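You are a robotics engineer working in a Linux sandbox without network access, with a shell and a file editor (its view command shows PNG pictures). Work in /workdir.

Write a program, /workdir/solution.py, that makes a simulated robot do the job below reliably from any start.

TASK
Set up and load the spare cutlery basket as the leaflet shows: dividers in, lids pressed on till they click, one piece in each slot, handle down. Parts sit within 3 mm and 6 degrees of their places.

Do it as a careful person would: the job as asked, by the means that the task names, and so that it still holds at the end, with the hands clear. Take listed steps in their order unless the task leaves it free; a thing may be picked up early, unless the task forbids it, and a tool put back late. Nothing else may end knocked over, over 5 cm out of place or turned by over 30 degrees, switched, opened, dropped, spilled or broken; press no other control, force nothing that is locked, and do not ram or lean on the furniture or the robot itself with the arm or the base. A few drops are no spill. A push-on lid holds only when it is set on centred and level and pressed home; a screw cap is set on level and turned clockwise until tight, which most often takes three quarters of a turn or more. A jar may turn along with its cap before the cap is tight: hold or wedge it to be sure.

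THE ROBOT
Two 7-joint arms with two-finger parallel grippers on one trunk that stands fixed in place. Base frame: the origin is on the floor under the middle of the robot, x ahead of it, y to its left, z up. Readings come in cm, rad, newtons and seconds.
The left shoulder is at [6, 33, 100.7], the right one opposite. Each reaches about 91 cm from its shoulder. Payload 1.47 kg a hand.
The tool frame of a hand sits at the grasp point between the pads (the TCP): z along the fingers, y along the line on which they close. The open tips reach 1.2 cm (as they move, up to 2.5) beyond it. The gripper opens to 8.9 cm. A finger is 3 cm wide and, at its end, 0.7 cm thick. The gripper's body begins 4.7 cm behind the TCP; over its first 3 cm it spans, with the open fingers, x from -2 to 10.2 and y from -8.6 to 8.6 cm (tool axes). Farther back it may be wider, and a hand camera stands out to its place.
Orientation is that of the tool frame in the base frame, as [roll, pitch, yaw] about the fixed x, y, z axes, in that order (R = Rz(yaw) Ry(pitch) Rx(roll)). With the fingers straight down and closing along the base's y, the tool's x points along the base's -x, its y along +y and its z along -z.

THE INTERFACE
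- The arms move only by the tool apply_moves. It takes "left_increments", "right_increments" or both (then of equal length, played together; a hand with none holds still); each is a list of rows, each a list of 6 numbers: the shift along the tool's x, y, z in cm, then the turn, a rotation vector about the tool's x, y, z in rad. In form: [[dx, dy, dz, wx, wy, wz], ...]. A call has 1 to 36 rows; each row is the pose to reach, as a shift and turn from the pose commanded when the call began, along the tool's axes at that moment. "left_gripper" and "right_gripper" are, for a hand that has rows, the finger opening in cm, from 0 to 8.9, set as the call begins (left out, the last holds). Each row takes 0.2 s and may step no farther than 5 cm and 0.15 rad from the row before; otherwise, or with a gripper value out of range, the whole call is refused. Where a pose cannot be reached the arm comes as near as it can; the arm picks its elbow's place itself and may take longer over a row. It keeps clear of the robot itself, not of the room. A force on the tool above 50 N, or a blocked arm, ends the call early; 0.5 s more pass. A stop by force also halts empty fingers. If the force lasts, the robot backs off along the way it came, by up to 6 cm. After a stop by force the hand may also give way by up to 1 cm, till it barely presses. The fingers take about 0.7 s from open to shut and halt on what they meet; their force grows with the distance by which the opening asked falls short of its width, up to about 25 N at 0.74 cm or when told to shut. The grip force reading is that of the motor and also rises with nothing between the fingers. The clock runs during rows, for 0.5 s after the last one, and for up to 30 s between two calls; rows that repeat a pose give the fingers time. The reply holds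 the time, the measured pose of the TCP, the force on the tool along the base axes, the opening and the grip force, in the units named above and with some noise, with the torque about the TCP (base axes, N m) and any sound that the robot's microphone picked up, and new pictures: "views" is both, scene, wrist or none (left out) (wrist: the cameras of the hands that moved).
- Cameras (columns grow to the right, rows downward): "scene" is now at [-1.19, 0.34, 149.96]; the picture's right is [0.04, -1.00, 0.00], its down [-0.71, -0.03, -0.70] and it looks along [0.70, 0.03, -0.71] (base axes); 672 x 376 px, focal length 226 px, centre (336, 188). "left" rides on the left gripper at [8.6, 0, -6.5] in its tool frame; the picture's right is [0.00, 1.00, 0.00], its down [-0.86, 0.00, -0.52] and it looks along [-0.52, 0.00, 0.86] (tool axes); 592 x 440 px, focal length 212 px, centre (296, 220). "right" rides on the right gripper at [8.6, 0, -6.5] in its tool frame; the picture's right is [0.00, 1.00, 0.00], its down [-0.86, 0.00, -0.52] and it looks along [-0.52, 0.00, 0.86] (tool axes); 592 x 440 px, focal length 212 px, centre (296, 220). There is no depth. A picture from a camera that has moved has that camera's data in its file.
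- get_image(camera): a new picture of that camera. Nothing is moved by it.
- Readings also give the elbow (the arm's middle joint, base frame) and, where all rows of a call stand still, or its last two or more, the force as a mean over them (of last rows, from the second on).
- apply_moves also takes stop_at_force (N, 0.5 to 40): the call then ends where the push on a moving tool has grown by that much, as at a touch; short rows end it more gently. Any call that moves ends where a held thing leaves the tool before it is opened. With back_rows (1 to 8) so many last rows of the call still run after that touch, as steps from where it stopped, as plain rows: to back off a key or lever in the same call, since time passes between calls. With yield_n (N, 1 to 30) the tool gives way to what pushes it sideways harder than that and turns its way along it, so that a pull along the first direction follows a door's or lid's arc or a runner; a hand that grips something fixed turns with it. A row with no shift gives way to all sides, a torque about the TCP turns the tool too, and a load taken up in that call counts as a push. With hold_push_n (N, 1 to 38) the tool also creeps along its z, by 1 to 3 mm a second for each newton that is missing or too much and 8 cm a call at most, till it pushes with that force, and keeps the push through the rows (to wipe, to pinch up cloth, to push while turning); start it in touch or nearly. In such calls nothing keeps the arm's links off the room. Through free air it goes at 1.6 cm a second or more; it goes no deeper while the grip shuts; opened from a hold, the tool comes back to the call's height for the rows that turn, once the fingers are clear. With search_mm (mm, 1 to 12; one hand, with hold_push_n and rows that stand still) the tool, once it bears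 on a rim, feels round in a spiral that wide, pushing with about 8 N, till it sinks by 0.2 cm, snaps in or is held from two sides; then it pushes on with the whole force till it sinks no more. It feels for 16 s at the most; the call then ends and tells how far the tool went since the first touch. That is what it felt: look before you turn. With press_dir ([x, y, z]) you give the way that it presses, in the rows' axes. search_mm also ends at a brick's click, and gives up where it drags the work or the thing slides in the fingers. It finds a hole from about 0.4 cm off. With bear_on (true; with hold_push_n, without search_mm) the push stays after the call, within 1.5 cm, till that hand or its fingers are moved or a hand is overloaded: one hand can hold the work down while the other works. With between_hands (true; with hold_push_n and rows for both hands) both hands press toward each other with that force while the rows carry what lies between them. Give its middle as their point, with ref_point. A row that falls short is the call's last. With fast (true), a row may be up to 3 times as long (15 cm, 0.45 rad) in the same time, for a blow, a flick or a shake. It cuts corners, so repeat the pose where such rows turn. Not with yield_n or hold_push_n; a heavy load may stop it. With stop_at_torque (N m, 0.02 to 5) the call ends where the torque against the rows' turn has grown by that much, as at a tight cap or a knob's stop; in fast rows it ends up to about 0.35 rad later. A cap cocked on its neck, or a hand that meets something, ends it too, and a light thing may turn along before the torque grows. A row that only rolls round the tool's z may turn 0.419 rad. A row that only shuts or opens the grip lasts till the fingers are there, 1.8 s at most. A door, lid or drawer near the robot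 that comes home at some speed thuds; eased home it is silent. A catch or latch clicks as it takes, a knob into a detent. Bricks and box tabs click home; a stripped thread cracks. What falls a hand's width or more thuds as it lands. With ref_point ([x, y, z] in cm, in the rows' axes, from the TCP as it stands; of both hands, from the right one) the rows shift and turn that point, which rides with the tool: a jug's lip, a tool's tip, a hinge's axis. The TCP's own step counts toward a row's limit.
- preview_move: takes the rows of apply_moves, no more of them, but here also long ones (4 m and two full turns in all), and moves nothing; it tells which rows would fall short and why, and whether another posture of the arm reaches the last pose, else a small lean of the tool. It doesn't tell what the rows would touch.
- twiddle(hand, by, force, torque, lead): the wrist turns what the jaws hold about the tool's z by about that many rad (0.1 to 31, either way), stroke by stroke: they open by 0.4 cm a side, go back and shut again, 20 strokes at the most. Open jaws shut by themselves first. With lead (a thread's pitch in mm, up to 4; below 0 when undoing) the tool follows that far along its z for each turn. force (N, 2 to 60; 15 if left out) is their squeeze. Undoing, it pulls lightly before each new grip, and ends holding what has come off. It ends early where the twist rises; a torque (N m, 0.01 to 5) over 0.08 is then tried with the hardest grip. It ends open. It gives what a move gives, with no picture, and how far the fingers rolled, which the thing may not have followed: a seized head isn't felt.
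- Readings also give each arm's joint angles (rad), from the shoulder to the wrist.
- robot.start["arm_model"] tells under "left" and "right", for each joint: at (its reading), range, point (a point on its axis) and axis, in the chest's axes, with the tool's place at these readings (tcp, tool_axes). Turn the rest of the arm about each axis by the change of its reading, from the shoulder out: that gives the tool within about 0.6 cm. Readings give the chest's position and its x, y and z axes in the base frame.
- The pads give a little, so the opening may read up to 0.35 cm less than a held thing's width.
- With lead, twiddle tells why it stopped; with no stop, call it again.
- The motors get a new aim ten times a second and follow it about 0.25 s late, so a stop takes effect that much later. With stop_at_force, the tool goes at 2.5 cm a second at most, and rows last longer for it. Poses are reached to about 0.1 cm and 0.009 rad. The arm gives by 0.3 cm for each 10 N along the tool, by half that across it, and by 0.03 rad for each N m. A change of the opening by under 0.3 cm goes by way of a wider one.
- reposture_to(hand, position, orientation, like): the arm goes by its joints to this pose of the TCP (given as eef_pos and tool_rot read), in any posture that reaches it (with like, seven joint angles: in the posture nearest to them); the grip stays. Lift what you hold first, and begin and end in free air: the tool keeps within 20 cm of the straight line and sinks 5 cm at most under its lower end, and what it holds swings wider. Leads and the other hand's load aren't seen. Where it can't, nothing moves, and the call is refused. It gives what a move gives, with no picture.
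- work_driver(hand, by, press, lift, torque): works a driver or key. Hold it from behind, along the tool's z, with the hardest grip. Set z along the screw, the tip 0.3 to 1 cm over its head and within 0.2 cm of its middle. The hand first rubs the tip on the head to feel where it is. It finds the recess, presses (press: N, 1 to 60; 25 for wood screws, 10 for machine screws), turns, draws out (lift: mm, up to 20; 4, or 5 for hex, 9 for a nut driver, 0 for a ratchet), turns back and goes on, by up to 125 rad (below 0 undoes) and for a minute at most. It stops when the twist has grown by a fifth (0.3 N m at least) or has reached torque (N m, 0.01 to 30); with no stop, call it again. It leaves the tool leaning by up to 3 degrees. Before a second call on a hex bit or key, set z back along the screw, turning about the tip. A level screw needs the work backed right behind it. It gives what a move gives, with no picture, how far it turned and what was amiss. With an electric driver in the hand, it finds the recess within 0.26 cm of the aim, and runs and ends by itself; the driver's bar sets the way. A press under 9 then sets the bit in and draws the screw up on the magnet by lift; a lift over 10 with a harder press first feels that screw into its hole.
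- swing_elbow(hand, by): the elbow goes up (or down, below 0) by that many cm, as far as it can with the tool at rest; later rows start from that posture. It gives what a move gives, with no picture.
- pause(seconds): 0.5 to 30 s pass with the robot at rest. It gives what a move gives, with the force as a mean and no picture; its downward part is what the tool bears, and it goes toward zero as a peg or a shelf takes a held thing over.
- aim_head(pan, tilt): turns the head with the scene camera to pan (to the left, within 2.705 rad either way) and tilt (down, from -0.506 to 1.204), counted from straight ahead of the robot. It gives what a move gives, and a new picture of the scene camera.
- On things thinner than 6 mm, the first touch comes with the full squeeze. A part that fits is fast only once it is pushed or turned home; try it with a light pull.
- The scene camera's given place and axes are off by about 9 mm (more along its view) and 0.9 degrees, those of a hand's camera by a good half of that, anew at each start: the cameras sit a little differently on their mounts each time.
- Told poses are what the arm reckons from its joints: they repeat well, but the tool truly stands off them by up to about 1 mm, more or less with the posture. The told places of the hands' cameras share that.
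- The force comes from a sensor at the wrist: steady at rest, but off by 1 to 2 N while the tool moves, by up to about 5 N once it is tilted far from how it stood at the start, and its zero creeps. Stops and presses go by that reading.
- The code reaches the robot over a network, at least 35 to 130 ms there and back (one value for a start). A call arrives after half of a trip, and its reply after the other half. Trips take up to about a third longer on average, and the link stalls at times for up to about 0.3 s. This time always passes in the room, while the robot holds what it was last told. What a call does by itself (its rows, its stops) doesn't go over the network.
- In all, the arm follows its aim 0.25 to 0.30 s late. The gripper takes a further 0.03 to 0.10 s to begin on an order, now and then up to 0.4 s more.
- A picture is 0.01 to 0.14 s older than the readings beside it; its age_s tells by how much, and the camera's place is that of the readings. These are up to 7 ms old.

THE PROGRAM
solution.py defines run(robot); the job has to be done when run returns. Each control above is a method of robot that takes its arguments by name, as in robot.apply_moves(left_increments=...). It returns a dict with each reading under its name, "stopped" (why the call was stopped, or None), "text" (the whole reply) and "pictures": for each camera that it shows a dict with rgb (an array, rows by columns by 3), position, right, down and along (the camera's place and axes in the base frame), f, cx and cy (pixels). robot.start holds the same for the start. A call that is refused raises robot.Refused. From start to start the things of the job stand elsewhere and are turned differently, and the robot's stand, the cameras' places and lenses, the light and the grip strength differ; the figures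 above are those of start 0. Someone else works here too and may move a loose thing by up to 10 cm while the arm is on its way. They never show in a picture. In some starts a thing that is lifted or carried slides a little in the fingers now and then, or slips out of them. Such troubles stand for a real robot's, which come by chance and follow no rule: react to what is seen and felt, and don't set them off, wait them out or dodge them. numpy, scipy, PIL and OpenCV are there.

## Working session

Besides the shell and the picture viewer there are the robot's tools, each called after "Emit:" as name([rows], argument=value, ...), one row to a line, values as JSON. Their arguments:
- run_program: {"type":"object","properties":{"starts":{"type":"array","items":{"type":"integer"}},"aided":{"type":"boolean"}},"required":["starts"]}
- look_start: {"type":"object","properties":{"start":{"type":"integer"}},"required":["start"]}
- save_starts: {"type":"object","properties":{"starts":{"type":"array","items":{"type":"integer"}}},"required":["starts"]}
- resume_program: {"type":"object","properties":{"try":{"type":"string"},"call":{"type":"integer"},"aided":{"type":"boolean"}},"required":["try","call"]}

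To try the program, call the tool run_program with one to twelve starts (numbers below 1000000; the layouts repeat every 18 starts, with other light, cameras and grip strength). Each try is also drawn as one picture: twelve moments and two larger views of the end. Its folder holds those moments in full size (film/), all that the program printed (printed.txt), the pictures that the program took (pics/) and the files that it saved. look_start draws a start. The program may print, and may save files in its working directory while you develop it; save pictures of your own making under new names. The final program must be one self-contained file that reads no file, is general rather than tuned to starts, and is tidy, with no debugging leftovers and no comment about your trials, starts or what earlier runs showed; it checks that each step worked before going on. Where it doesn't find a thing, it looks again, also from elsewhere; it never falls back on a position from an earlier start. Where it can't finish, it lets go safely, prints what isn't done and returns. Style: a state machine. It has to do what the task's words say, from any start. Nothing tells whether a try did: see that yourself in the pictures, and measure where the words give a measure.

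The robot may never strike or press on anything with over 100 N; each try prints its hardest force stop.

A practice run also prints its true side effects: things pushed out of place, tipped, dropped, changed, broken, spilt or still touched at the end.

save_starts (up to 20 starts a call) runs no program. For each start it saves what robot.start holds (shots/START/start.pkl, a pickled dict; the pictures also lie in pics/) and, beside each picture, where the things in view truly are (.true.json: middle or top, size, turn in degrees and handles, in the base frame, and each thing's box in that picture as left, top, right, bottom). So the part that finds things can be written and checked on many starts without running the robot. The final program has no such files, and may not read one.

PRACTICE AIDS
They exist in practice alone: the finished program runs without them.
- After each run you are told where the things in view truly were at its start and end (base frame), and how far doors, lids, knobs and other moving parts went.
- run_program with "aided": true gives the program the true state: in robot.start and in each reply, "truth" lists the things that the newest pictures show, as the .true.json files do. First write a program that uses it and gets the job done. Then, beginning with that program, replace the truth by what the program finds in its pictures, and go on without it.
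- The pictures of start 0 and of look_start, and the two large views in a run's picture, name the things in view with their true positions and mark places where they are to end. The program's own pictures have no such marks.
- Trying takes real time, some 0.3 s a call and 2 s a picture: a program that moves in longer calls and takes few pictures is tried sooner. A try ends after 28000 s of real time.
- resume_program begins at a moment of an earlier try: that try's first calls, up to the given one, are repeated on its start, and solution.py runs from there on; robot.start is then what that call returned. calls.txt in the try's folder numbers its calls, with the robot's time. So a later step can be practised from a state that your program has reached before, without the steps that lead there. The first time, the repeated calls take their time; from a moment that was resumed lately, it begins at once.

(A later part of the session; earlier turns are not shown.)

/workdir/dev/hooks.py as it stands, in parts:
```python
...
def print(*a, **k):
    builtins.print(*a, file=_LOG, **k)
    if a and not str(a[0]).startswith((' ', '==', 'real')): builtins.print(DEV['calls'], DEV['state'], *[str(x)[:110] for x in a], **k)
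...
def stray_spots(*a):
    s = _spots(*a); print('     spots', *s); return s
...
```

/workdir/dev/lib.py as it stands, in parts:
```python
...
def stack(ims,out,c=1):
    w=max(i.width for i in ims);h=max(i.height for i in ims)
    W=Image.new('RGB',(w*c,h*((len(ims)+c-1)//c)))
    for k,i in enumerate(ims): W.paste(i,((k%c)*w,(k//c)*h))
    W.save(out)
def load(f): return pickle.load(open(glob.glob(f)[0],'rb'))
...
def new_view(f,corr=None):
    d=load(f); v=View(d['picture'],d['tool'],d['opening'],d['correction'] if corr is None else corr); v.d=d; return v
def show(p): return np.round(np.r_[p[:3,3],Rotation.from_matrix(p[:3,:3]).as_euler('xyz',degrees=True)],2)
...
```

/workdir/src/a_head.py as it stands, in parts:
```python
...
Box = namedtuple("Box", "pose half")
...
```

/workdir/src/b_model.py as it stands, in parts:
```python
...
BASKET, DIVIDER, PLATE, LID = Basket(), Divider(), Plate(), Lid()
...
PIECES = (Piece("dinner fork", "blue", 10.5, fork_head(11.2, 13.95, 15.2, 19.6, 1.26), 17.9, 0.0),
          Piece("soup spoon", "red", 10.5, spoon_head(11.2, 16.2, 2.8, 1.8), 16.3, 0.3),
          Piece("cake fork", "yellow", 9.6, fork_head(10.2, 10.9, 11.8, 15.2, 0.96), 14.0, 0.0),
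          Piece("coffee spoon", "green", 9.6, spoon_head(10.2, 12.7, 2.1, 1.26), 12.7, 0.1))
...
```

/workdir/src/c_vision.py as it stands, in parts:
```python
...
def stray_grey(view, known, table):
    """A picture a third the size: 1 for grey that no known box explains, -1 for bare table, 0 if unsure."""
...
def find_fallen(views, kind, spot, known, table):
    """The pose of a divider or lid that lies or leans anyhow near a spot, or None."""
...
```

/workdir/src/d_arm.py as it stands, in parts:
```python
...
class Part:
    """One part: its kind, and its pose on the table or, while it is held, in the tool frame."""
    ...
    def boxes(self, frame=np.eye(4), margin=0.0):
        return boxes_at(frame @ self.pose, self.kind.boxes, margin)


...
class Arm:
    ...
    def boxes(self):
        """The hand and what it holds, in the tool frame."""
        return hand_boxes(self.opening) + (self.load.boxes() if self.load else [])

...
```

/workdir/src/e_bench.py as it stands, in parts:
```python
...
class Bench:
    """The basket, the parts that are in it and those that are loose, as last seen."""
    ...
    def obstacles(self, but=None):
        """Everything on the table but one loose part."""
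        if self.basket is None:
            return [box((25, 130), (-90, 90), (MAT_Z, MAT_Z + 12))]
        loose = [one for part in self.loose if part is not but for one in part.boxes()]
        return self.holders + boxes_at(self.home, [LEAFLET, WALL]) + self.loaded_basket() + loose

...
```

```bash
cd /workdir; cat src/f_job.py
```

```text
# ---------------------------------------------------------------- the job

class State(Enum):
    FIND_BASKET = auto()
    CALIBRATE = auto()
    INSPECT = auto()
    SEARCH = auto()
    SURVEY = auto()
    CHOOSE = auto()
    PICK = auto()
    LAY_DOWN = auto()
    INSERT_DIVIDER = auto()
    SET_LID = auto()
    PRESS_LID = auto()
    HAND_OVER = auto()
    INSERT_PIECE = auto()
    RECOVER = auto()
    FINISH = auto()
    DONE = auto()


# For each step: how often it may go wrong, how often a grip may be set about, and how often the table is searched.
MOST_TROUBLES, MOST_TRIES, MOST_SEARCHES = 7, 14, 3


class Job:
    """The state machine.  Each state has a method of its name, which gives the next state."""

    def __init__(self, robot):
        link = Link(robot)
        self.arms = [Arm(link, "left"), Arm(link, "right")]
        self.bench, self.todo = Bench(), list(STEPS)
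        self.parked, self.calibrated = [], []
        self.plan = self.arm = None
        self.troubles, self.tried, self.searches, self.overview = [], [], 0, []

    def run(self, state=State.FIND_BASKET):
        while state is not State.DONE:
            try:
                state = getattr(self, state.name.lower())()
            except Trouble as trouble:
                print(f"{self.todo[0].label if self.todo else 'at the end'}: {trouble}")
                self.troubles.append(trouble)
                state = State.RECOVER

    # ------------------------------------------------------------ helpers

    @property
    def step(self):
        return self.todo[0]

    def other(self, arm):
        return self.arms[arm is self.arms[0]]

    def hands(self):
        return [one for arm in self.arms for one in boxes_at(arm.pose, hand_boxes(arm.opening), 0.15)]

    def lacking(self, kind, parts):
        """Whether fewer of a kind are among these parts than are still needed."""
        return sum(part.kind is kind for part in parts) < sum(step.kind is kind for step in self.todo)

    def go(self, arm, goal):
        """Bring one hand to a pose, with the other out of the way unless it offers a part."""
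        other = self.other(arm)
        if not other.load:
            self.park(other)
        self.parked = [side for side in self.parked if side != arm.side]
        arm.travel(goal, [TABLE] + self.bench.obstacles() + boxes_at(other.pose, other.boxes()))

    def park(self, arm):
        if arm.side not in self.parked:
            other = self.other(arm)
            arm.travel(camera_at((40, 40 * arm.sign, MAT_Z + 39), -40 * arm.sign, 15),
                       [TABLE] + self.bench.obstacles() + boxes_at(other.pose, other.boxes()))
            self.parked.append(arm.side)

    def look_from(self, place, lean=31):
        """A picture from a place, straight down unless the hand leans more, by the hand that gets there best."""
        arms = [arm for arm in self.arms if arm.load] or self.arms
        options = [(arm, camera_at(place, way, lean)) for arm in arms for way in (0, -35 * arm.sign)]
        costs = [arm.linkage.strains(np.array([tool]))[0] + 0.02 * abs(place[1] - 33 * arm.sign)
                 + 0.01 * abs(heading(tool)) for arm, tool in options]
        arm, tool = cheapest(options, costs, "look there")
        if not arm.load:
            arm.open(0.0)
        self.go(arm, tool)
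        return arm.look()

    def lid_place(self):
        """Where the lid of this step's bay lies on the basket."""
        return next(part.pose for part in self.bench.fitted
                    if part.kind is LID and abs(part.pose[1, 3] - self.step.place[1, 3]) < 1)

    def pressing(self, arm, pose):
        """The tool's pose with its finger tips on top of this step's divider or lid, near the middle."""
        top = self.step.kind.top
        presses = [Grip(tool_over(1.5 * np.cos(np.radians(lean)), top + corner_drop(lean), lean), dislike)
                   for lean, dislike in ((20, 0.0), (30, 0.2), (42, 0.6))]
        return pose @ cheapest(presses, grip_costs(arm, pose, presses), "press there").tool

    def step_done(self, pose):
        """Note the part as fitted.  Fallen parts may have leant on it, so they are to be found anew."""
        self.bench.fitted.append(Part(self.todo.pop(0).kind, pose))
        self.bench.loose = [part for part in self.bench.loose if not part.fallen]
        self.troubles, self.tried, self.searches = [], [], 0
        return State.CHOOSE

    # ------------------------------------------------------------ finding

    def find_basket(self):
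        middle = np.array((68, -4)) if self.bench.basket is None else self.bench.basket[:2, 3]
        for x, y in middle + ((0, 0), (0, 24), (0, -24), (10, 0), (-10, 0)):
            if self.bench.find_basket(self.look_from((x - 14, y, MAT_Z + 40)), (x, y)):
                if self.arm:
                    return self.use_load() if self.arm.load else State.INSPECT
                for arm in self.arms:
                    arm.linkage.wall_y = placed(self.bench.home, WALL.pose[:3, 3] + WALL.half)[1]
                return State.CALIBRATE
        raise Trouble("the basket is nowhere to be seen")

    def calibrate(self):
        """Each hand looks at the basket's rim from several sides, to learn how its camera sits."""
        for arm in sorted(self.arms, key=lambda arm: arm.side in self.parked):
            if arm.side in self.calibrated:
                continue
            side = arm.sign
            tools = [camera_at(placed(self.bench.basket, (x, y * side, BASKET.top + z)), way * side, lean)
                     for x, y, z, way, lean in ((-5, 2, 20, 0, 31), (-10, 10, 20, -90, 45),
                                                (-18, 4, 13, -170, -35), (-11, 13, 17, 90, -10))]
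            arm.open(0.0)
            views = []
            for tool, strain in zip(tools, arm.linkage.strains(np.array(tools))):
                if np.isfinite(strain):
                    self.go(arm, tool)
                    views.append(arm.look())
            arm.correction, fit = calibrate(views, self.bench.basket)
            if len(views) < 2 or fit.share < 0.62:
                raise Trouble(f"the {arm.side} camera's pictures of the basket do not agree")
            self.bench.basket = levelled(fit.pose, MAT_Z)
            self.calibrated.append(arm.side)
        return State.SEARCH

    def inspect(self):
        """After trouble, look or feel whether this step's part has come to its place all the same."""
        arm, kind, place = self.arm, self.step.kind, self.step.place
        if kind in PIECES:
            view = self.look_from(placed(self.bench.basket, (place[0, 3] - 20, place[1, 3], 27)), lean=55)
            there = stands_out(view, kind, self.bench.sight_basket(view) @ place)
            return self.step_done(place) if there else State.SEARCH
        tool = self.pressing(arm, self.bench.basket @ place)
        arm.open(0.0)
        self.go(arm, raised(tool, 8))
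        arm.move((raised(tool, 1), 0.5), (raised(tool, -1), 0.2), limit=8)
        height = arm.pose[2, 3] - tool[2, 3]
        arm.move((raised(tool, max(height, 0) + 7) @ shift(-5), 3))
        if kind is LID:
            return State.PRESS_LID if -0.5 < height < 1.0 else State.SEARCH
        return self.step_done(place) if abs(height) < 0.45 else State.SEARCH

    def search(self):
        """Look the table over for loose parts, each time from other places."""
        x, z, y = ((-21, 32, 33), (-12, 38, 26), (-26, 27, 38))[self.searches % 3]
        bench, wanted, parts = self.bench, self.step.kind, []
        self.searches, self.overview = self.searches + 1, []
        stretches = [(y, 33), (0, 0), (-y, -33)]
        for camera_y, middle_y in stretches[::-1] if "left" in self.parked else stretches:
            self.overview.append(self.look_from(placed(bench.home, (x, camera_y, z))))
            centre, size = placed(bench.home, (-8, middle_y, 0))[:2], (24, 26 if middle_y else 16)
            for kind in {step.kind for step in self.todo}:
                poses = find_parts(self.overview[-1], kind, centre, size, bench.loaded_basket())
                parts += [Part(kind, pose) for pose in poses if is_new(Part(kind, pose), parts)]
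        covered = [part for part in bench.loose if part.kind is not wanted and self.lacking(part.kind, parts)
                   and is_new(part, parts)]
        if wanted not in PIECES and len(self.troubles) > 1 and self.tried:
            parts = [part for part in parts if part.kind is not wanted or is_new(part, [self.plan.part])]
        bench.note_loose(parts + covered)
        return State.SURVEY if wanted not in PIECES and self.lacking(wanted, parts) else State.CHOOSE

    def survey(self):
        """Look from several sides at grey that no known part explains: a missing part may have fallen there."""
        bench, kind = self.bench, self.step.kind
        for x, y, _ in stray_spots(self.overview, bench.obstacles(), bench.worktop)[:2]:
            views = []
            for ahead, aside, lean in ((-3, 14, 20), (-12, 0, 31), (8, 0, 0), (-3, -14, 20)):
                with suppress(NoWay):
                    views.append(self.look_from((x + ahead, y + aside, MAT_Z + 24), lean))
            pose = find_fallen(views, kind, (x, y), bench.obstacles(), bench.worktop) if len(views) > 1 else None
            if pose is not None:
                bench.loose.insert(0, Part(kind, pose))
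            if not self.lacking(kind, bench.loose):
                break
        return State.CHOOSE

    # ------------------------------------------------------------ taking a part

    def choose(self):
        """Settle the part, arm and grip for the next step."""
        if not self.todo or len(self.tried) >= MOST_TRIES:
            return State.FINISH
        kind = self.step.kind
        if self.lacking(kind, self.bench.loose) and self.searches < MOST_SEARCHES:
            return State.SEARCH
        if not any(part.kind is kind for part in self.bench.loose):
            raise Trouble(f"no loose {kind.name} is to be seen")
        self.plan = plan_step(self.bench, self.arms, self.step, self.tried)
        self.arm, self.plan.arm.heard = self.plan.arm, ""
        return State.PICK

    def pick(self):
        """Look at the part again from just above, then take it.  Wide open fingers first feel for the mat."""
        arm, part, kind = self.arm, self.plan.part, self.step.kind
        planned = settled(part.pose) @ turn("z", self.plan.flip)
        grip = kind.grips(planned)[self.plan.grip]
        self.tried.append(planned @ grip.tool)
        arm.open(grip.opening)
        self.go(arm, backed(planned @ grip.tool, 9))
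        part.pose = self.bench.sight_loose(arm.look(), part, planned)
        grip = kind.grips(part.pose)[self.plan.grip]
        crowded = np.isinf(approach_cost(kind, part.pose, grip, self.bench.obstacles(but=part)))
        if crowded or apart(part.pose, planned)[1] > 15:
            return State.CHOOSE
        tool, feeling = part.pose @ grip.tool, grip.sink > 0.3
        arm.move((backed(tool, 3), 3))
        touched = arm.move((backed(tool, 0.6), 0.5), (backed(tool, -(grip.sink + 0.35) * feeling), 0.2), limit=4)
        if touched:
            short = (arm.pose - tool)[:3, 3] @ (backed(tool, 1) - tool)[:3, 3] + grip.sink
            if short > grip.slack:
                raise Trouble(f"the fingers met something above the {kind.name}")
            tool = backed(tool, short + 0.05)
        if touched or feeling:
            arm.move((tool, 1))
        arm.close(Part(kind, inverse(tool) @ part.pose), grip)
        self.bench.loose.remove(part)
        if kind is DIVIDER and not part.fallen:
            self.bench.stands.append(part.pose)
        arm.move((raised(tool, 2), 1), (raised(tool, 6), 2.5))
        return self.use_load()

    def use_load(self):
        """The state that goes on with the part in the hand."""
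        if self.plan.relay:
            return State.LAY_DOWN
        if not self.arm.grip.last:
            return State.HAND_OVER
        return {DIVIDER: State.INSERT_DIVIDER, LID: State.SET_LID}.get(self.step.kind, State.INSERT_PIECE)

    def lay_down(self):
        """Put the part down, to be taken by the other hand or anew by the same one."""
        self.set_aside(self.arm, self.other(self.plan.arm) if self.plan.relay else self.plan.arm)
        return State.CHOOSE

    def set_aside(self, arm, taker):
        """Set the load where the taker can pick it up: in its stand, or on a free spot before the basket."""
        kind, opening = arm.load.kind, arm.grip.opening
        obstacles = self.bench.obstacles() + boxes_at(shift(z=-2), [TABLE])
        if kind is DIVIDER and arm.opening < 1:
            spots = [stand @ turn("z", flip) for stand in self.bench.stands for flip in kind.flips]
            obstacles = [one for one in obstacles if not any(one is holder for holder in self.bench.holders)]
        else:
            spots = [self.bench.front @ shift(x, y) @ lying
                     for x in (0, -2.5) for y in range(-24, 25, 6) for lying in kind.lying]
        tools = [arm.holding_at(spot) for spot in spots]
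        points = np.vstack([hand_skin(opening), skin(arm.load.boxes(), 0.35)])
        costs = reach_costs(arm, tools, 6) + [crowding(placed(tool, points), obstacles, 1.0) for tool in tools]
        for index in np.flatnonzero(np.isfinite(costs)):
            grips = sorted(kind.grips(spots[index]), key=lambda grip: (grip.width != arm.grip.width, grip.dislike))
            costs[index] += grip_costs(taker, spots[index], grips[:5]).min()
            costs[index] += 0.02 * np.linalg.norm(spots[index][:2, 3] - arm.pose[:2, 3])
        spot = cheapest(spots, costs, f"lay the {kind.name} down")
        tool = arm.holding_at(spot)
        self.go(arm, raised(tool, 6))
        tool = raised(tool, max(MAT_Z - placed(tool, skin(hand_boxes(arm.opening)))[:, 2].min(), 0))
        arm.move((raised(tool, 2), 2.5))
        arm.move((raised(tool, 0.6), 0.3), (raised(tool, -1), 0.15), limit=3)
        arm.open(opening)
        self.bench.loose.insert(0, Part(kind, spot))
        arm.move((raised(tool, 8), 3))

    def hand_over(self):
        """One hand offers the part over the mat, and the other takes it with a grip for putting it in."""
        giver, taker, (grip, offer) = self.arm, self.other(self.arm), self.plan.passing
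        self.go(giver, giver.holding_at(offer))
        taker.open(grip.opening)
        self.go(taker, offer @ grip.tool @ shift(z=-5.5))
        for _ in range(4):
            self.sight_offer(giver, taker)
            tool = giver.pose @ giver.load.pose @ grip.tool
            distance, angle = apart(tool, offer @ grip.tool)
            if distance < 1.0 and angle < 4:
                break
            giver.move((giver.holding_at(offer), 1.5))
        else:
            raise Trouble("the part does not stay as it is offered")
        taker.move((tool @ shift(z=-3.5), 2))
        if taker.move((tool, 0.5), limit=4):
            raise Trouble("the fingers met the offered part")
        taker.close(Part(giver.load.kind, inverse(grip.tool)), grip)
        self.arm = taker
        giver.open(giver.grip.opening)
        giver.move((backed(giver.pose, 6) @ shift(z=-1), 2.5))
        if self.step.kind is DIVIDER:
            taker.sight_load([giver.look()], (0.3, 0.05, 0.3, 0.3, 2, 0.3), self.hands(), 6.0, PLATE)
        return self.use_load()

    def sight_offer(self, giver, taker):
        """Measure with both cameras how the offered part sits in the giver's fingers."""
        views, hands, kind = (giver.look(), taker.look()), self.hands(), giver.load.kind
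        if kind is DIVIDER:
            pose = match_plate(views, [giver.pose @ giver.load.pose], kind, (0.4, 0.5, 0.05, 1, 0.5, 6),
                               self.bench.obstacles() + hands, self.bench.worktop)
            giver.load.pose = inverse(giver.pose) @ pose
            giver.sight_load(views, (0.4, 0.4, 0.15, 2, 1, 4), hands, 8.0, PLATE)
        else:
            giver.match_load(views, (1.5, 0.6, 24), hands)
            giver.sight_load(views[:1], (0.15, 0.2, 0.1, 0.5, 0.5, 0.7), hands, 6.0)
            giver.sight_load(views[1:], (0.15, 0.2, 0.1, 0.3, 1.5, 0.3), hands, 10.0, kind.head)

    # ------------------------------------------------------------ dividers and lids

    def insert_divider(self):
        arm, place = self.arm, self.step.place
        mouth = BASKET.top - BASKET.floor
        before = raised(arm.holding_at(self.bench.basket @ place @ shift(-17.5)), mouth + 2)
        self.go(arm, before)
        for aside in ((0, 0), (0.12, 0), (-0.12, 0), (0, 0.12), (0, -0.12)):
            arm.sight_load([arm.look()], (0.4, 0.15, 0.1, 0.1, 0.3, 0.5))
            arm.move((raised(arm.holding_at(self.bench.basket @ place), mouth + 2), 3))
            basket = self.bench.sight_basket(arm.look(), arm.load.boxes(arm.pose, 0.15))
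            seat = arm.holding_at(basket @ shift(*aside) @ place)
            arm.move((raised(seat, mouth + 0.5), 1))
            if not arm.move((raised(seat, mouth - 1.2), 0.15), limit=4):
                break
            arm.move((raised(seat, mouth + 2), 1), (before, 3))
        else:
            raise Trouble("the divider does not go into its grooves")
        arm.move((raised(seat, 0.6), 0.5), (raised(seat, -0.4), 0.15), limit=6)
        if arm.pose[2, 3] > seat[2, 3] + 2:
            raise Trouble("the divider sticks half way")
        arm.open(arm.grip.opening)
        arm.move((raised(seat, 8), 3))
        view = arm.look()
        goal = self.bench.sight_basket(view) @ place
        fit = refine([view], goal, DIVIDER, (0.1, 0.3, 0.3, 0.1, 2, 2), reach=4.0, pivot=shift(z=DIVIDER.top))
        if fit.share < 0.4 or apart(fit.pose, goal)[0] > 0.5:
            raise Trouble("the divider is not seen in its grooves")
        return self.step_done(place)

    def set_lid(self):
        """Lower the lid over its two pegs; if it comes to rest on top of them, lift it and aim anew."""
        arm, place = self.arm, self.step.place
        self.go(arm, raised(arm.holding_at(self.bench.basket @ place), 3.5))
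        for aside in ((0, 0), (0, 0), (0, 0), (0.25, 0), (-0.25, 0), (0, 0.25), (0, -0.25)):
            view = arm.look()
            arm.sight_load([view], (0.4, 0.2, 0.3, 1, 5, 1))
            basket = self.bench.sight_basket(view, arm.load.boxes(arm.pose, 0.15))
            seat = arm.holding_at(basket @ shift(*aside) @ place)
            distance, angle = apart(arm.pose, raised(seat, 3.2))
            if distance < 0.9 and angle < 2.5:
                arm.move((raised(seat, 1.3), 1))
                arm.move((raised(seat, -0.3), 0.1), limit=5)
                if arm.pose[2, 3] < seat[2, 3] + 0.5:
                    break
            arm.move((raised(seat, 3), 1))
        else:
            raise Trouble("the lid does not go over its pegs")
        arm.open(arm.grip.opening)
        arm.move((raised(seat, 7), 3))
        return State.PRESS_LID

    def press_lid(self):
        """Press on the lid's middle, beside the slot, till it clicks."""
        arm, place = self.arm, self.step.place
        basket, lid, share = self.bench.sight_lid(arm.look(), place)
        if share < 0.5 or np.linalg.norm((lid - place)[:2, 3]) > 0.35:
            raise Trouble("the lid is not seen over its pegs")
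        tool = self.pressing(arm, basket @ place)
        arm.move((raised(tool, 4), 3), grip=2.6)
        for force in (20, 30):
            arm.move((raised(tool, 0.9), 2))
            arm.move((raised(tool, -1.5), 0.12), limit=force)
            if "snap" in arm.heard or "click" in arm.heard:
                break
        else:
            raise Trouble("the lid did not click")
        arm.move((raised(tool, 7) @ shift(-5), 3))
        _, lid, share = self.bench.sight_lid(arm.look(), place)
        if share < 0.5 or apart(lid, place)[0] > 0.35:
            raise Trouble("the lid is not home")
        return self.step_done(shift(*lid[:2, 3], BASKET.top))

    # ------------------------------------------------------------ cutlery

    def insert_piece(self):
        """Lower the handle into its slot leaning, one corner first; draw that to the walls and right it."""
        arm, kind, along = self.arm, self.step.kind, self.step.place[0, 3]
        slot = shift(along, 0, BASKET.floor - BASKET.top) @ turn("y", -90)
        corner = shift(along - kind.half_thickness, -kind.width / 2, LID.top)

        def holding(x, y, z, lean=1.0):
            """The tool's pose for the handle's corner this far from its place in the slot's mouth."""
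            leaning = corner @ shift(x, y, z) @ turn("y", -14 * lean) @ turn("x", 10 * lean) @ inverse(corner)
            return arm.holding_at(lid @ leaning @ raised(slot, MOUTH))

        lid = self.bench.basket @ self.lid_place()
        self.go(arm, holding(-10.5 - along, 0, 3.5))
        view = arm.look()
        arm.sight_hanging(view)
        self.bench.sight_basket(view, arm.load.boxes(arm.pose, 0.15))
        basket = self.bench.basket
        lid = basket @ self.lid_place()
        arm.move((holding(LID.slots[-1] - along, 0.35, 3.3), 2.5), (holding(0.33, 0.35, 1.8), 1.5))
        for x in (0.33, 0.33, 0.33, 0.0, 0.6):
            view = arm.look()
            arm.sight_hanging(view)
            lid, share = refine([view], basket @ self.lid_place(), LID, (0.15, 0.15, 0.01, 0.01, 0.01, 0.5),
                                arm.load.boxes(arm.pose, 0.15) + self.bench.standing(basket), 5.0)
            if share < 0.4:
                raise Displaced("the slot is not where it was")
            distance, angle = apart(arm.pose, holding(0.33, 0.35, 1.8))
            if distance < 1.2 and angle < 4:
                if arm.move((holding(x, 0.35, 0.7), 0.4), (holding(x, 0.35, -1.0), 0.1), limit=2.5):
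                    arm.feel_load(0.8 * (arm.pose - holding(x, 0.35, -0.19))[2, 3], view)
                z = (arm.pose - holding(x, 0.35, 0))[2, 3]
                righting = [(holding(-0.2, -0.2, z - 0.6 * part, 1 - part), 2) for part in (0.25, 0.5, 0.75, 1)]
                if not arm.move((holding(-0.2, -0.2, z), 0.15), *righting, (holding(0, 0, z - 1.4, 0), 0.3), limit=7):
                    break
                arm.move((raised(arm.pose, 2), 0.5))
            arm.move((holding(0.33, 0.35, 1.8), 1.5))
        else:
            raise Trouble("the handle does not go into its slot")
        seat, opening = arm.holding_at(lid @ slot), kind.head.width + 1.0
        hand, standing = skin(hand_boxes(opening), 0.4), self.bench.standing(basket)
        height = next((height for height in np.arange(0.2, 4, 0.25)
                       if clearance(placed(raised(seat, height), hand), standing) > 0.4), 4.0)
        arm.move((raised(seat, height), 0.5), limit=5)
        if arm.pose[2, 3] > seat[2, 3] + height + 2:
            raise Trouble("the handle sticks in its slot")
        arm.open(opening)
        arm.move((arm.pose @ shift(z=-4), 2), (raised(arm.pose @ shift(z=-6), 2), 2.5))
        view = arm.look()
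        if not stands_out(view, kind, self.bench.sight_basket(view) @ self.lid_place() @ slot):
            raise Trouble("the piece is not seen in its slot")
        return self.step_done(self.lid_place() @ slot)

    # ------------------------------------------------------------ trouble, and the end

    def clear_hands(self):
        for arm in sorted(self.arms, key=lambda arm: bool(arm.load)):
            if arm.side not in self.parked:
                arm.back_off()

    def recover(self):
        """Get the hands clear; then put down what is held, or take stock of the table anew."""
        if len(self.troubles) > MOST_TROUBLES:
            return State.FINISH
        self.clear_hands()
        if self.arm and self.arm.load and not isinstance(self.troubles[-1], Displaced):
            return State.LAY_DOWN
        return State.FIND_BASKET

    def finish(self):
        undone = [step.label for step in self.todo]
        print("Not done: " + ", ".join(undone) if undone else "The basket is set up and loaded.")
        if self.troubles:
            with suppress(Trouble):
                self.clear_hands()
        for arm in self.arms:
            try:
                if arm.load:
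                    self.set_aside(arm, arm)
                self.park(arm)
            except Trouble as trouble:
                print(f"The {arm.side} hand stays where it is: {trouble}")
        return State.DONE


def run(robot):
    Job(robot).run()
```

```bash
cd /workdir; cat dev/hooks.py dev/build.py dev/lib.py dev/sum.py dev/ed.py dev/vm.py; ls runs/017_start36 | head -80
```

```text
# ================================================================ development hooks
import copyreg, glob, pickle, time, traceback, os
_LOG = open('log.txt', 'w', buffering=1)
import builtins
def print(*a, **k):
    builtins.print(*a, file=_LOG, **k)
    if a and not str(a[0]).startswith((' ', '==', 'real')): builtins.print(DEV['calls'], DEV['state'], *[str(x)[:110] for x in a], **k)
np.set_printoptions(suppress=True, linewidth=220, precision=2)
DEV = dict(calls=0, state='', shots=0, truth=[], job=None)
_KINDS = {'basket': BASKET, 'divider': DIVIDER, 'lid': LID, **{p.name: p for p in PIECES}}
def _show(p): return np.round(np.r_[p[:3, 3], Rotation.from_matrix(p[:3, :3]).as_euler('xyz', degrees=True)], 2)
def _pack(o):
    if isinstance(o, (Basket, Divider, Lid, Piece)): return ('K', o.name)
    if isinstance(o, Part): return ('P', o.kind.name, o.pose)
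    if isinstance(o, Step): return ('S', o.label)
    if isinstance(o, Box): return ('B', o.pose, o.half)
    if isinstance(o, Arm): return ('A', o.side)
    if isinstance(o, Grip): return ('G', tuple(o))
    if isinstance(o, View): return ('V', None)
    if isinstance(o, Plan): return ('N', [_pack(x) for x in o])
    if isinstance(o, Trouble): return ('T', type(o).__name__, str(o))
    if isinstance(o, (list, tuple)): return ('L', [_pack(x) for x in o])
    return ('V', o)
def _unpack(o, job):
    t = o[0]
    if t == 'K': return _KINDS[o[1]]
    if t == 'P':
        for p in job.bench.loose:
            if p.kind.name == o[1] and np.array_equal(p.pose, o[2]): return p
        return Part(_KINDS[o[1]], o[2])
    if t == 'S': return next(s for s in STEPS if s.label == o[1])
    if t == 'G': return Grip(*o[1])
    if t == 'B': return Box(o[1], o[2])
    if t == 'A': return job.arms[o[1] == 'right']
    if t == 'N': return Plan(*[_unpack(x, job) for x in o[1]])
    if t == 'T': return globals()[o[1]](o[2])
    if t == 'L': return [_unpack(x, job) for x in o[1]]
    return o[1]
def _save(job, state):
    link = job.arms[0].link
    d = dict(state=state, calls=DEV['calls'], time=link.readings['time'], model=link.readings['arm_model'],
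             pose=link.readings['left_eef_pos'], readings={k: v for k, v in link.readings.items() if k not in ('pictures', 'truth')},
             job={k: _pack(v) for k, v in vars(job).items() if k not in ('arms', 'bench')},
             bench={k: _pack(v) for k, v in vars(job.bench).items()},
             arms=[{k: _pack(v) for k, v in vars(a).items() if k not in ('link', 'linkage')} for a in job.arms])
    pickle.dump(d, open(f"state_{DEV['calls']:04d}_{state}.pkl", 'wb'))
_call = Link.call
def _logged_call(self, control, **a):
    DEV['calls'] += 1
    r = _call(self, control, **a)
    if 'truth' in r and control == 'get_image': DEV['truth'] = r['truth']
    if control != 'get_image':
        h = a.get('hand') or ('left' if 'left_increments' in a else 'right')
        extra = [l for l in r['text'].split('\n') if not l.startswith(('left_', 'right_', 'chest', 'head', 'time', 'right joints', 'left joints', 'stops so far'))]
        print(f"  {DEV['calls']} t{r['time']:.0f}", h[0], control[:3], len(a.get(h + '_increments', [])) or '', r[h + '_eef_pos'], 'F', r[h + '_wrist_force'],
              'w', r[h + '_gripper_width'], 'q', np.round(r[h + '_joint angles'], 1).tolist(), *[e[:260] for e in extra])
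    return r
Link.call = _logged_call
_look = Arm.look
def _logged_look(self):
    picture = self.link.call("get_image", camera=self.side)["pictures"][self.side]
    job = DEV['job']
    name = f"v{DEV['calls']:04d}_{DEV['state']}_{self.side[0]}.pkl"
    other = job.other(self)
    pickle.dump(dict(picture={k: (np.asarray(v, np.uint8) if k == 'rgb' else v) for k, v in picture.items()}, tool=self.pose, opening=self.opening, correction=self.correction, truth=DEV['truth'],
                     basket=job.bench.basket, load=_pack(self.load), other=(other.pose, other.opening, _pack(other.load)), fitted=_pack(job.bench.fitted),
                     known=[tuple(b) for b in job.bench.obstacles()], home=job.bench.home, label=job.todo[0].label if job.todo else ''), open(name, 'wb'))
    print('  look', name)
    if job.todo and DEV['state'] not in ('search', 'calibrate', 'find_basket'):
        kind = job.todo[0].kind.name
        for t in DEV['truth']:
            if kind in t['name'] and np.linalg.norm(np.array(t['centre'])[:2] - self.pose[:2, 3]) < (13 if DEV['state'] != 'survey' else 30):
                print('     T', t['name'], t['centre'], t['yaw'], t['tilt'], t['foot_top_z'])
        for arm in job.arms:
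            if arm.load:
                k = arm.load.kind; mid = placed(arm.pose @ arm.load.pose, (k.length / 2, 0, 0) if k in PIECES else (0, 0, 3.65 if k is DIVIDER else 1.1))
                near = [t for t in DEV['truth'] if k.name in t['name'] and np.linalg.norm(t['centre'] - mid) < 3]
                for t in near: print('     HELD', k.name, 'truth - model', np.array(t['centre']) - mid, 'truth', t['yaw'], t['tilt'], 'model', _show(arm.pose @ arm.load.pose)[3:])
    return View(picture, self.pose, self.opening, self.correction)
Arm.look = _logged_look
_refine = refine
def refine(views, pose, kind, spread, screens=(), reach=8.0, pivot=np.eye(4)):
    fit = _refine(views, pose, kind, spread, screens, reach, pivot)
    if DEV['state'] != 'search':
        d = step_between(pose @ pivot, fit.pose @ pivot)
        mid = placed(fit.pose, ((kind.length / 2 if kind in PIECES else 0), 0, 0))
        print('     fit', getattr(kind, 'name', type(kind).__name__), 'share %.2f' % fit.share, 'moved', d[:3], np.degrees(d[3:]), 'at', mid, _show(fit.pose)[3:])
    return fit
_match = match_piece
def match_piece(views, pose, piece, pivot, *a, **k):
    out = _match(views, pose, piece, pivot, *a, **k); d = step_between(pose @ pivot, out @ pivot)
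    print('     match moved', d[:3], np.degrees(d[3:])); return out
_twist = twist_of
def twist_of(*a):
    t = _twist(*a); print('     twist %.1f' % t); return t
_calibrate = calibrate
def calibrate(views, basket):
    c, fit = _calibrate(views, basket)
    print('     calibration', _show(c), 'basket', _show(fit.pose), 'share %.2f' % fit.share, len(views))
    return c, fit
_mesh = mesh_contrast
def mesh_contrast(*a):
    m = _mesh(*a); print('     mesh %.3f' % m); return m
_spots = stray_spots
def stray_spots(*a):
    s = _spots(*a); print('     spots', *s); return s
_plate = match_plate
def match_plate(views, guesses, kind, *a):
    p = _plate(views, guesses, kind, *a); print('     plate', _show(p @ kind.boxes[0].pose)); return p
def _drop(job, name, out):
    """A made-up slip, to practise the recovery."""
    rng = np.random.default_rng(DEV['seed']); label, where = DROP(rng)
    arm = job.arm
    if DEV.get('dropped') or job.step.label != label or name != where or not arm.load: return
    DEV['dropped'] = True
    mode = rng.random()
    if mode < 0.45: off = (rng.uniform(-1, 1), rng.choice((-1, 1)) * rng.uniform(0.5, 1.5), rng.uniform(-2, 1)); rot = (rng.uniform(-4, 4), 0, rng.uniform(-3, 3))
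    else: off = (rng.uniform(-2, 5), rng.uniform(-9, 9), rng.uniform(3, 7)); rot = (rng.uniform(-15, 15), rng.uniform(-10, 10), rng.uniform(-30, 30))
    p = arm.pose; goal = pose_of(p[:3, 3] + off, Rotation.from_euler('xyz', rot, degrees=True).as_matrix() @ p[:3, :3])
    print('     DROP', np.array(off), np.array(rot))
    if off[2] > 2: arm.move((raised(p, off[2]), 3))
    arm.move((goal, 3)); arm.open(arm.opening + 2.5)
    raise Trouble('made-up slip')
def _wrap(name):
    method = getattr(Job, name)
    def wrapped(self):
        DEV['state'] = name; _save(self, name)
        print(f"== {name} {self.todo[0].label if self.todo else ''} (call {DEV['calls']}, cpu {time.process_time():.0f}, real {time.time() - DEV['t0']:.0f})")
        if STOP and STOP(self, name): return State.DONE
        out = method(self)
        if name in ('search', 'survey'):
            for p in self.bench.loose:
                if name == 'search' or p.kind is self.step.kind: print('     loose', p.kind.name, _show(p.pose), middle_of(p))
        if DROP and name in ('pick', 'hand_over'): _drop(self, name, out)
        if name == 'choose' and out is State.PICK:
            print('     plan', self.plan.arm.side, _show(self.plan.part.pose), 'cost %.2f' % self.plan.cost, self.plan[3:6], self.plan.passing and (_show(self.plan.passing[0].tool), _show(self.plan.passing[1])))
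        return out
    setattr(Job, name, wrapped)
for _s in State:
    if _s is not State.DONE: _wrap(_s.name.lower())
def run(robot):
    DEV['t0'] = time.time(); DEV['seed'] = int(np.asarray(robot.start['pictures']['scene']['rgb'], np.int64).sum()) if 'arm_model' in robot.start else 0
    state = State.FIND_BASKET
    if 'arm_model' not in robot.start:
        for f in sorted(glob.glob('/workdir/runs/*/state_*.pkl'), reverse=True):
            d = pickle.load(open(f, 'rb'))
            if abs(d['time'] - robot.start['time']) < 0.25 and np.allclose(d['pose'], robot.start['left_eef_pos'], atol=0.06) and d['state'] != 'recover': break
        else: raise SystemExit('no state')
        print('resuming', f)
        robot.start['arm_model'] = d['model']; DEV['calls'] = d['calls']
        job = Job(robot)
        for k, v in d['bench'].items(): setattr(job.bench, k, _unpack(v, job))
        for k, v in d['job'].items(): setattr(job, k, _unpack(v, job))
        for a, s in zip(job.arms, d['arms']):
            for k, v in s.items(): setattr(a, k, _unpack(v, job))
        state = State[d['state'].upper()]; DEV['dropped'] = True
        for a in job.arms: a.linkage.wall_y = placed(job.bench.home, WALL.pose[:3, 3] + WALL.half)[1]
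    else:
        job = Job(robot)
    DEV['job'] = job
    job.run(state)
    print('real', time.time() - DEV['t0'], 'cpu', time.process_time())
import sys,glob
text=''.join(open(f).read() for f in sorted(glob.glob('/workdir/src/*.py')))
if len(sys.argv)>1:
    text+=open('/workdir/dev/hooks.py').read()+'\nSTOP = '+(sys.argv[2] if len(sys.argv)>2 else 'None')+'\nDROP = '+(sys.argv[3] if len(sys.argv)>3 else 'None')+'\n'
open('/workdir/solution.py','w').write(text)
compile(text,'solution.py','exec'); print(text.count('\n'),'lines')
import sys,glob,pickle,os,json,time
sys.path.insert(0,'/workdir/dev')
for f in sorted(glob.glob('/workdir/src/*.py')): exec(compile(open(f).read(),f,'exec'))
from PIL import Image, ImageDraw
np.set_printoptions(suppress=True,linewidth=200,precision=3)
def stack(ims,out,c=1):
    w=max(i.width for i in ims);h=max(i.height for i in ims)
    W=Image.new('RGB',(w*c,h*((len(ims)+c-1)//c)))
    for k,i in enumerate(ims): W.paste(i,((k%c)*w,(k//c)*h))
    W.save(out)
def load(f): return pickle.load(open(glob.glob(f)[0],'rb'))
def tool_of(r,h): return pose_of(r[h+'_eef_pos'],Rotation.from_euler('xyz',r[h+'_tool_rot']).as_matrix())
def old_view(f,corr=np.eye(4)):
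    d=load(f); h=d['cam']; return View(d,pose_of(*d[h+'_pose']),d[h+'_w'],corr)
def new_view(f,corr=None):
    d=load(f); v=View(d['picture'],d['tool'],d['opening'],d['correction'] if corr is None else corr); v.d=d; return v
def show(p): return np.round(np.r_[p[:3,3],Rotation.from_matrix(p[:3,:3]).as_euler('xyz',degrees=True)],2)
def draw(view,items,scale=1,crop=None,label='',screens=()):
    im=Image.fromarray(view.rgb.astype(np.uint8)).resize((592*scale,440*scale),Image.BICUBIC); dr=ImageDraw.Draw(im)
    for pose,shape in items:
        e=shape.edges(placed(inverse(pose),view.camera[:3,3])); uv=(view.project(placed(pose,e.points))+.5)*scale
        for u,v in uv: dr.rectangle([u-.5,v-.5,u+.5,v+.5],fill=(255,0,255))
        P,px,n,_=match_edges(view,view.camera,pose,shape,screens,1.3)
        for u,v in (px+.5)*scale: dr.rectangle([u-.5,v-.5,u+.5,v+.5],fill=(0,255,0))
    if crop: im=im.crop(tuple(int(c*scale) for c in crop))
    ImageDraw.Draw(im).text((3,3),label,fill=(255,255,0)); return im
def linkages(i=6):
    s=load(f'/workdir/shots/{i}/start.pkl'); ch=pose_of(s['chest position'],np.transpose(s['chest axes']))
    return {h:Linkage(s['arm_model'][h],ch) for h in ('left','right')}
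"""Troubles and retries of some runs."""
import sys,re,glob
for d in sorted(glob.glob(f'/workdir/runs/{sys.argv[1]}*')):
    L=open(max(glob.glob(d+'/printed.txt')+glob.glob(d+'/**/log.txt',recursive=True),key=lambda f:len(open(f).read()))).read().split('\n'); print('#',d[14:]); state=''; looks=0; out=[]; t=0
    usual={'insert_divider':3,'set_lid':1,'insert_piece':3,'press_lid':2}
    for l in L+['== end']:
        m=re.match(r'  (\d+) t(\d+)',l)
        if m: t=m.group(2); c=m.group(1)
        if l.startswith('=='):
            n=state.split(' ')[0]
            if looks>usual.get(n,99): print('   retries',looks-usual[n],state)
            state=l[3:]; looks=0
        elif l.startswith('  look'): looks+=1
        elif l and not l.startswith((' ','real')): print(f'   [{state.split(" (")[0]}; call {c} t{t}]',l[:200])
        elif 'thud' in l or 'left the tool' in l: print('   ',state.split(' (')[0],re.sub(r' q \[[^]]*\]','',l)[:220])
def sub(path, old, new, count=1):
    s=open(path).read()
    assert s.count(old)>=1, (path, old)
    assert count!=1 or s.count(old)==1, (path, old, s.count(old))
    open(path,'w').write(s.replace(old,new))
def between(path, start, end, new):
    s=open(path).read()
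    i=s.index(start); j=s.index(end,i) if end else len(s)
    open(path,'w').write(s[:i]+new+s[j:])
A,B,C,D,E,F,H=['/workdir/'+x for x in ('src/a_head.py','src/b_model.py','src/c_vision.py','src/d_arm.py','src/e_bench.py','src/f_job.py','dev/hooks.py')]
from lib import *
import argparse
ap=argparse.ArgumentParser(); ap.add_argument('files',nargs='+'); ap.add_argument('-c',type=int,default=3); ap.add_argument('-s',type=float,default=1); ap.add_argument('--crop')
a=ap.parse_args(); ims=[]
for f in a.files:
    im=Image.fromarray(load(f)['picture']['rgb'])
    if a.crop: im=im.crop(tuple(map(int,a.crop.split(','))))
    im=im.resize((int(im.width*a.s),int(im.height*a.s)),Image.BICUBIC); ImageDraw.Draw(im).text((3,3),f[5:],fill=(255,255,0)); ims.append(im)
stack(ims,'/workdir/tmp/a.png',min(a.c,len(ims)))
calls.txt
film
film.png
log.txt
pics
printed.txt
solution.py
state_0000_find_basket.pkl
state_0004_calibrate.pkl
state_0023_search.pkl
state_0030_choose.pkl
state_0030_pick.pkl
state_0037_recover.pkl
state_0039_find_basket.pkl
state_0042_inspect.pkl
state_0045_search.pkl
state_0052_choose.pkl
state_0052_pick.pkl
state_0060_insert_divider.pkl
state_0070_choose.pkl
state_0070_pick.pkl
state_0076_insert_divider.pkl
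state_0086_choose.pkl
state_0086_pick.pkl
state_0092_recover.pkl
state_0094_find_basket.pkl
state_0097_inspect.pkl
state_0100_search.pkl
state_0107_choose.pkl
state_0107_search.pkl
state_0114_choose.pkl
state_0114_search.pkl
state_0121_choose.pkl
state_0121_recover.pkl
state_0123_find_basket.pkl
state_0126_inspect.pkl
state_0129_search.pkl
state_0137_choose.pkl
state_0137_search.pkl
state_0144_choose.pkl
state_0144_search.pkl
state_0151_choose.pkl
state_0151_recover.pkl
state_0153_find_basket.pkl
state_0156_inspect.pkl
state_0159_search.pkl
state_0167_choose.pkl
state_0167_search.pkl
state_0174_choose.pkl
state_0174_search.pkl
state_0181_choose.pkl
state_0181_recover.pkl
state_0183_find_basket.pkl
state_0186_inspect.pkl
state_0189_search.pkl
state_0197_choose.pkl
state_0197_search.pkl
state_0204_choose.pkl
state_0204_search.pkl
state_0211_choose.pkl
state_0211_recover.pkl
state_0213_find_basket.pkl
state_0216_inspect.pkl
state_0219_search.pkl
state_0227_choose.pkl
state_0227_search.pkl
state_0234_choose.pkl
state_0234_search.pkl
state_0241_choose.pkl
state_0241_recover.pkl
state_0243_find_basket.pkl
state_0246_inspect.pkl
state_0249_search.pkl
state_0257_choose.pkl
state_0257_search.pkl
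state_0264_choose.pkl
state_0264_search.pkl
state_0271_choose.pkl
state_0271_finish.pkl
state_0271_recover.pkl
```

```bash
cd /workdir; export OMP_NUM_THREADS=1; cat > tmp/t1.py <<'E'
import sys; sys.path.insert(0,'dev')
from lib import *
K={'basket':BASKET,'divider':DIVIDER,'lid':LID,**{p.name:p for p in PIECES}}
def unp(o):
    t=o[0]
    if t=='K': return K[o[1]]
    if t=='P': return Part(K[o[1]],o[2])
    if t=='B': return Box(o[1],o[2])
    if t=='L': return [unp(x) for x in o[1]]
    return o[1]
ims=[]
for run,st,vs in (('017_start36','state_0107_choose','v010[247]_search*'),('017_start44','state_0057_choose','v005[247]_search*')):
    d=load(f'runs/{run}/{st}.pkl'); b=Bench()
    for k,v in d['bench'].items(): setattr(b,k,unp(v))
    if b.home is None: b.home=b.basket
    views=[new_view(f) for f in sorted(glob.glob(f'runs/{run}/{vs}'))]
    print(run,len(views),[ (p.kind.name) for p in b.loose if p.kind is DIVIDER])
    t=time.time(); spots=stray_spots(views,b.obstacles(),b.worktop); print(spots,time.time()-t)
    for v in views:
        for tt in v.d['truth']:
            if 'divider' in tt['name']: print('  T',tt['name'],tt['centre'],tt['yaw'],tt['tilt'])
    for v in views:
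        g=stray_grey(v,b.obstacles(),b.worktop)
        ims.append(Image.fromarray(v.rgb.astype(np.uint8)))
    for v in views:
        g=stray_grey(v,b.obstacles(),b.worktop)
        ims.append(Image.fromarray(((g+1)*127).astype(np.uint8)).resize((592,440)))
    for s in spots[:1]:
        t=time.time(); p=find_fallen(views,DIVIDER,s,b.obstacles(),b.worktop); print(p if p is None else show(p@DIVIDER.boxes[0].pose),time.time()-t)
stack(ims,'tmp/a.png',3)
E
python3 tmp/t1.py
```

```text
017_start36 3 []
[array([67.185, 45.487, 75.8  ]), array([ 62.93 , -13.032,  75.8  ]), array([83.189, 44.554, 75.8  ]), array([54.164, 50.432, 75.8  ]), array([ 80.666, -69.458,  75.8  ]), array([54.242, 31.932, 75.8  ]), array([ 54.493, -28.067,  75.8  ])] 0.4018995761871338
  T basket divider [79.3, -1.4, 78.8] -90.0 0
  T basket divider [79.3, -7.4, 78.8] -90.0 0
  T basket divider [61.9, -13.4, 76.8] -90.0 82
  T basket divider [79.3, -1.4, 78.8] -90.0 0
  T basket divider [79.3, -7.4, 78.8] -90.0 0
  T basket divider [61.9, -13.4, 76.8] -90.0 82
  T basket divider [79.3, -1.4, 78.8] -90.0 0
  T basket divider [79.3, -7.4, 78.8] -90.0 0
  T basket divider [61.9, -13.4, 76.8] -90.0 82
None 0.9610686302185059
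017_start44 3 ['divider', 'divider', 'divider']
[array([ 52.346, -12.788,  75.8  ]), array([ 66.373, -79.389,  75.8  ]), array([ 49.373, -79.269,  75.8  ]), array([ 39.144, -41.195,  75.8  ]), array([39.509, 10.304, 75.8  ])] 0.5071423053741455
  T basket divider [51.2, -13.5, 77.9] -90.0 33
  T basket divider [48.0, -15.7, 78.4] -90.0 4
  T basket divider [48.0, -20.7, 78.4] -90.0 0
  T basket divider [51.2, -13.5, 77.9] -90.0 33
  T basket divider [48.0, -15.7, 78.4] -90.0 4
  T basket divider [48.0, -20.7, 78.4] -90.0 0
  T basket divider [51.2, -13.5, 77.9] -90.0 33
  T basket divider [48.0, -15.7, 78.4] -90.0 4
  T basket divider [48.0, -20.7, 78.4] -90.0 0
[ 51.25 -14.09  77.59  26.08  -4.16   4.15] 0.8151860237121582
```

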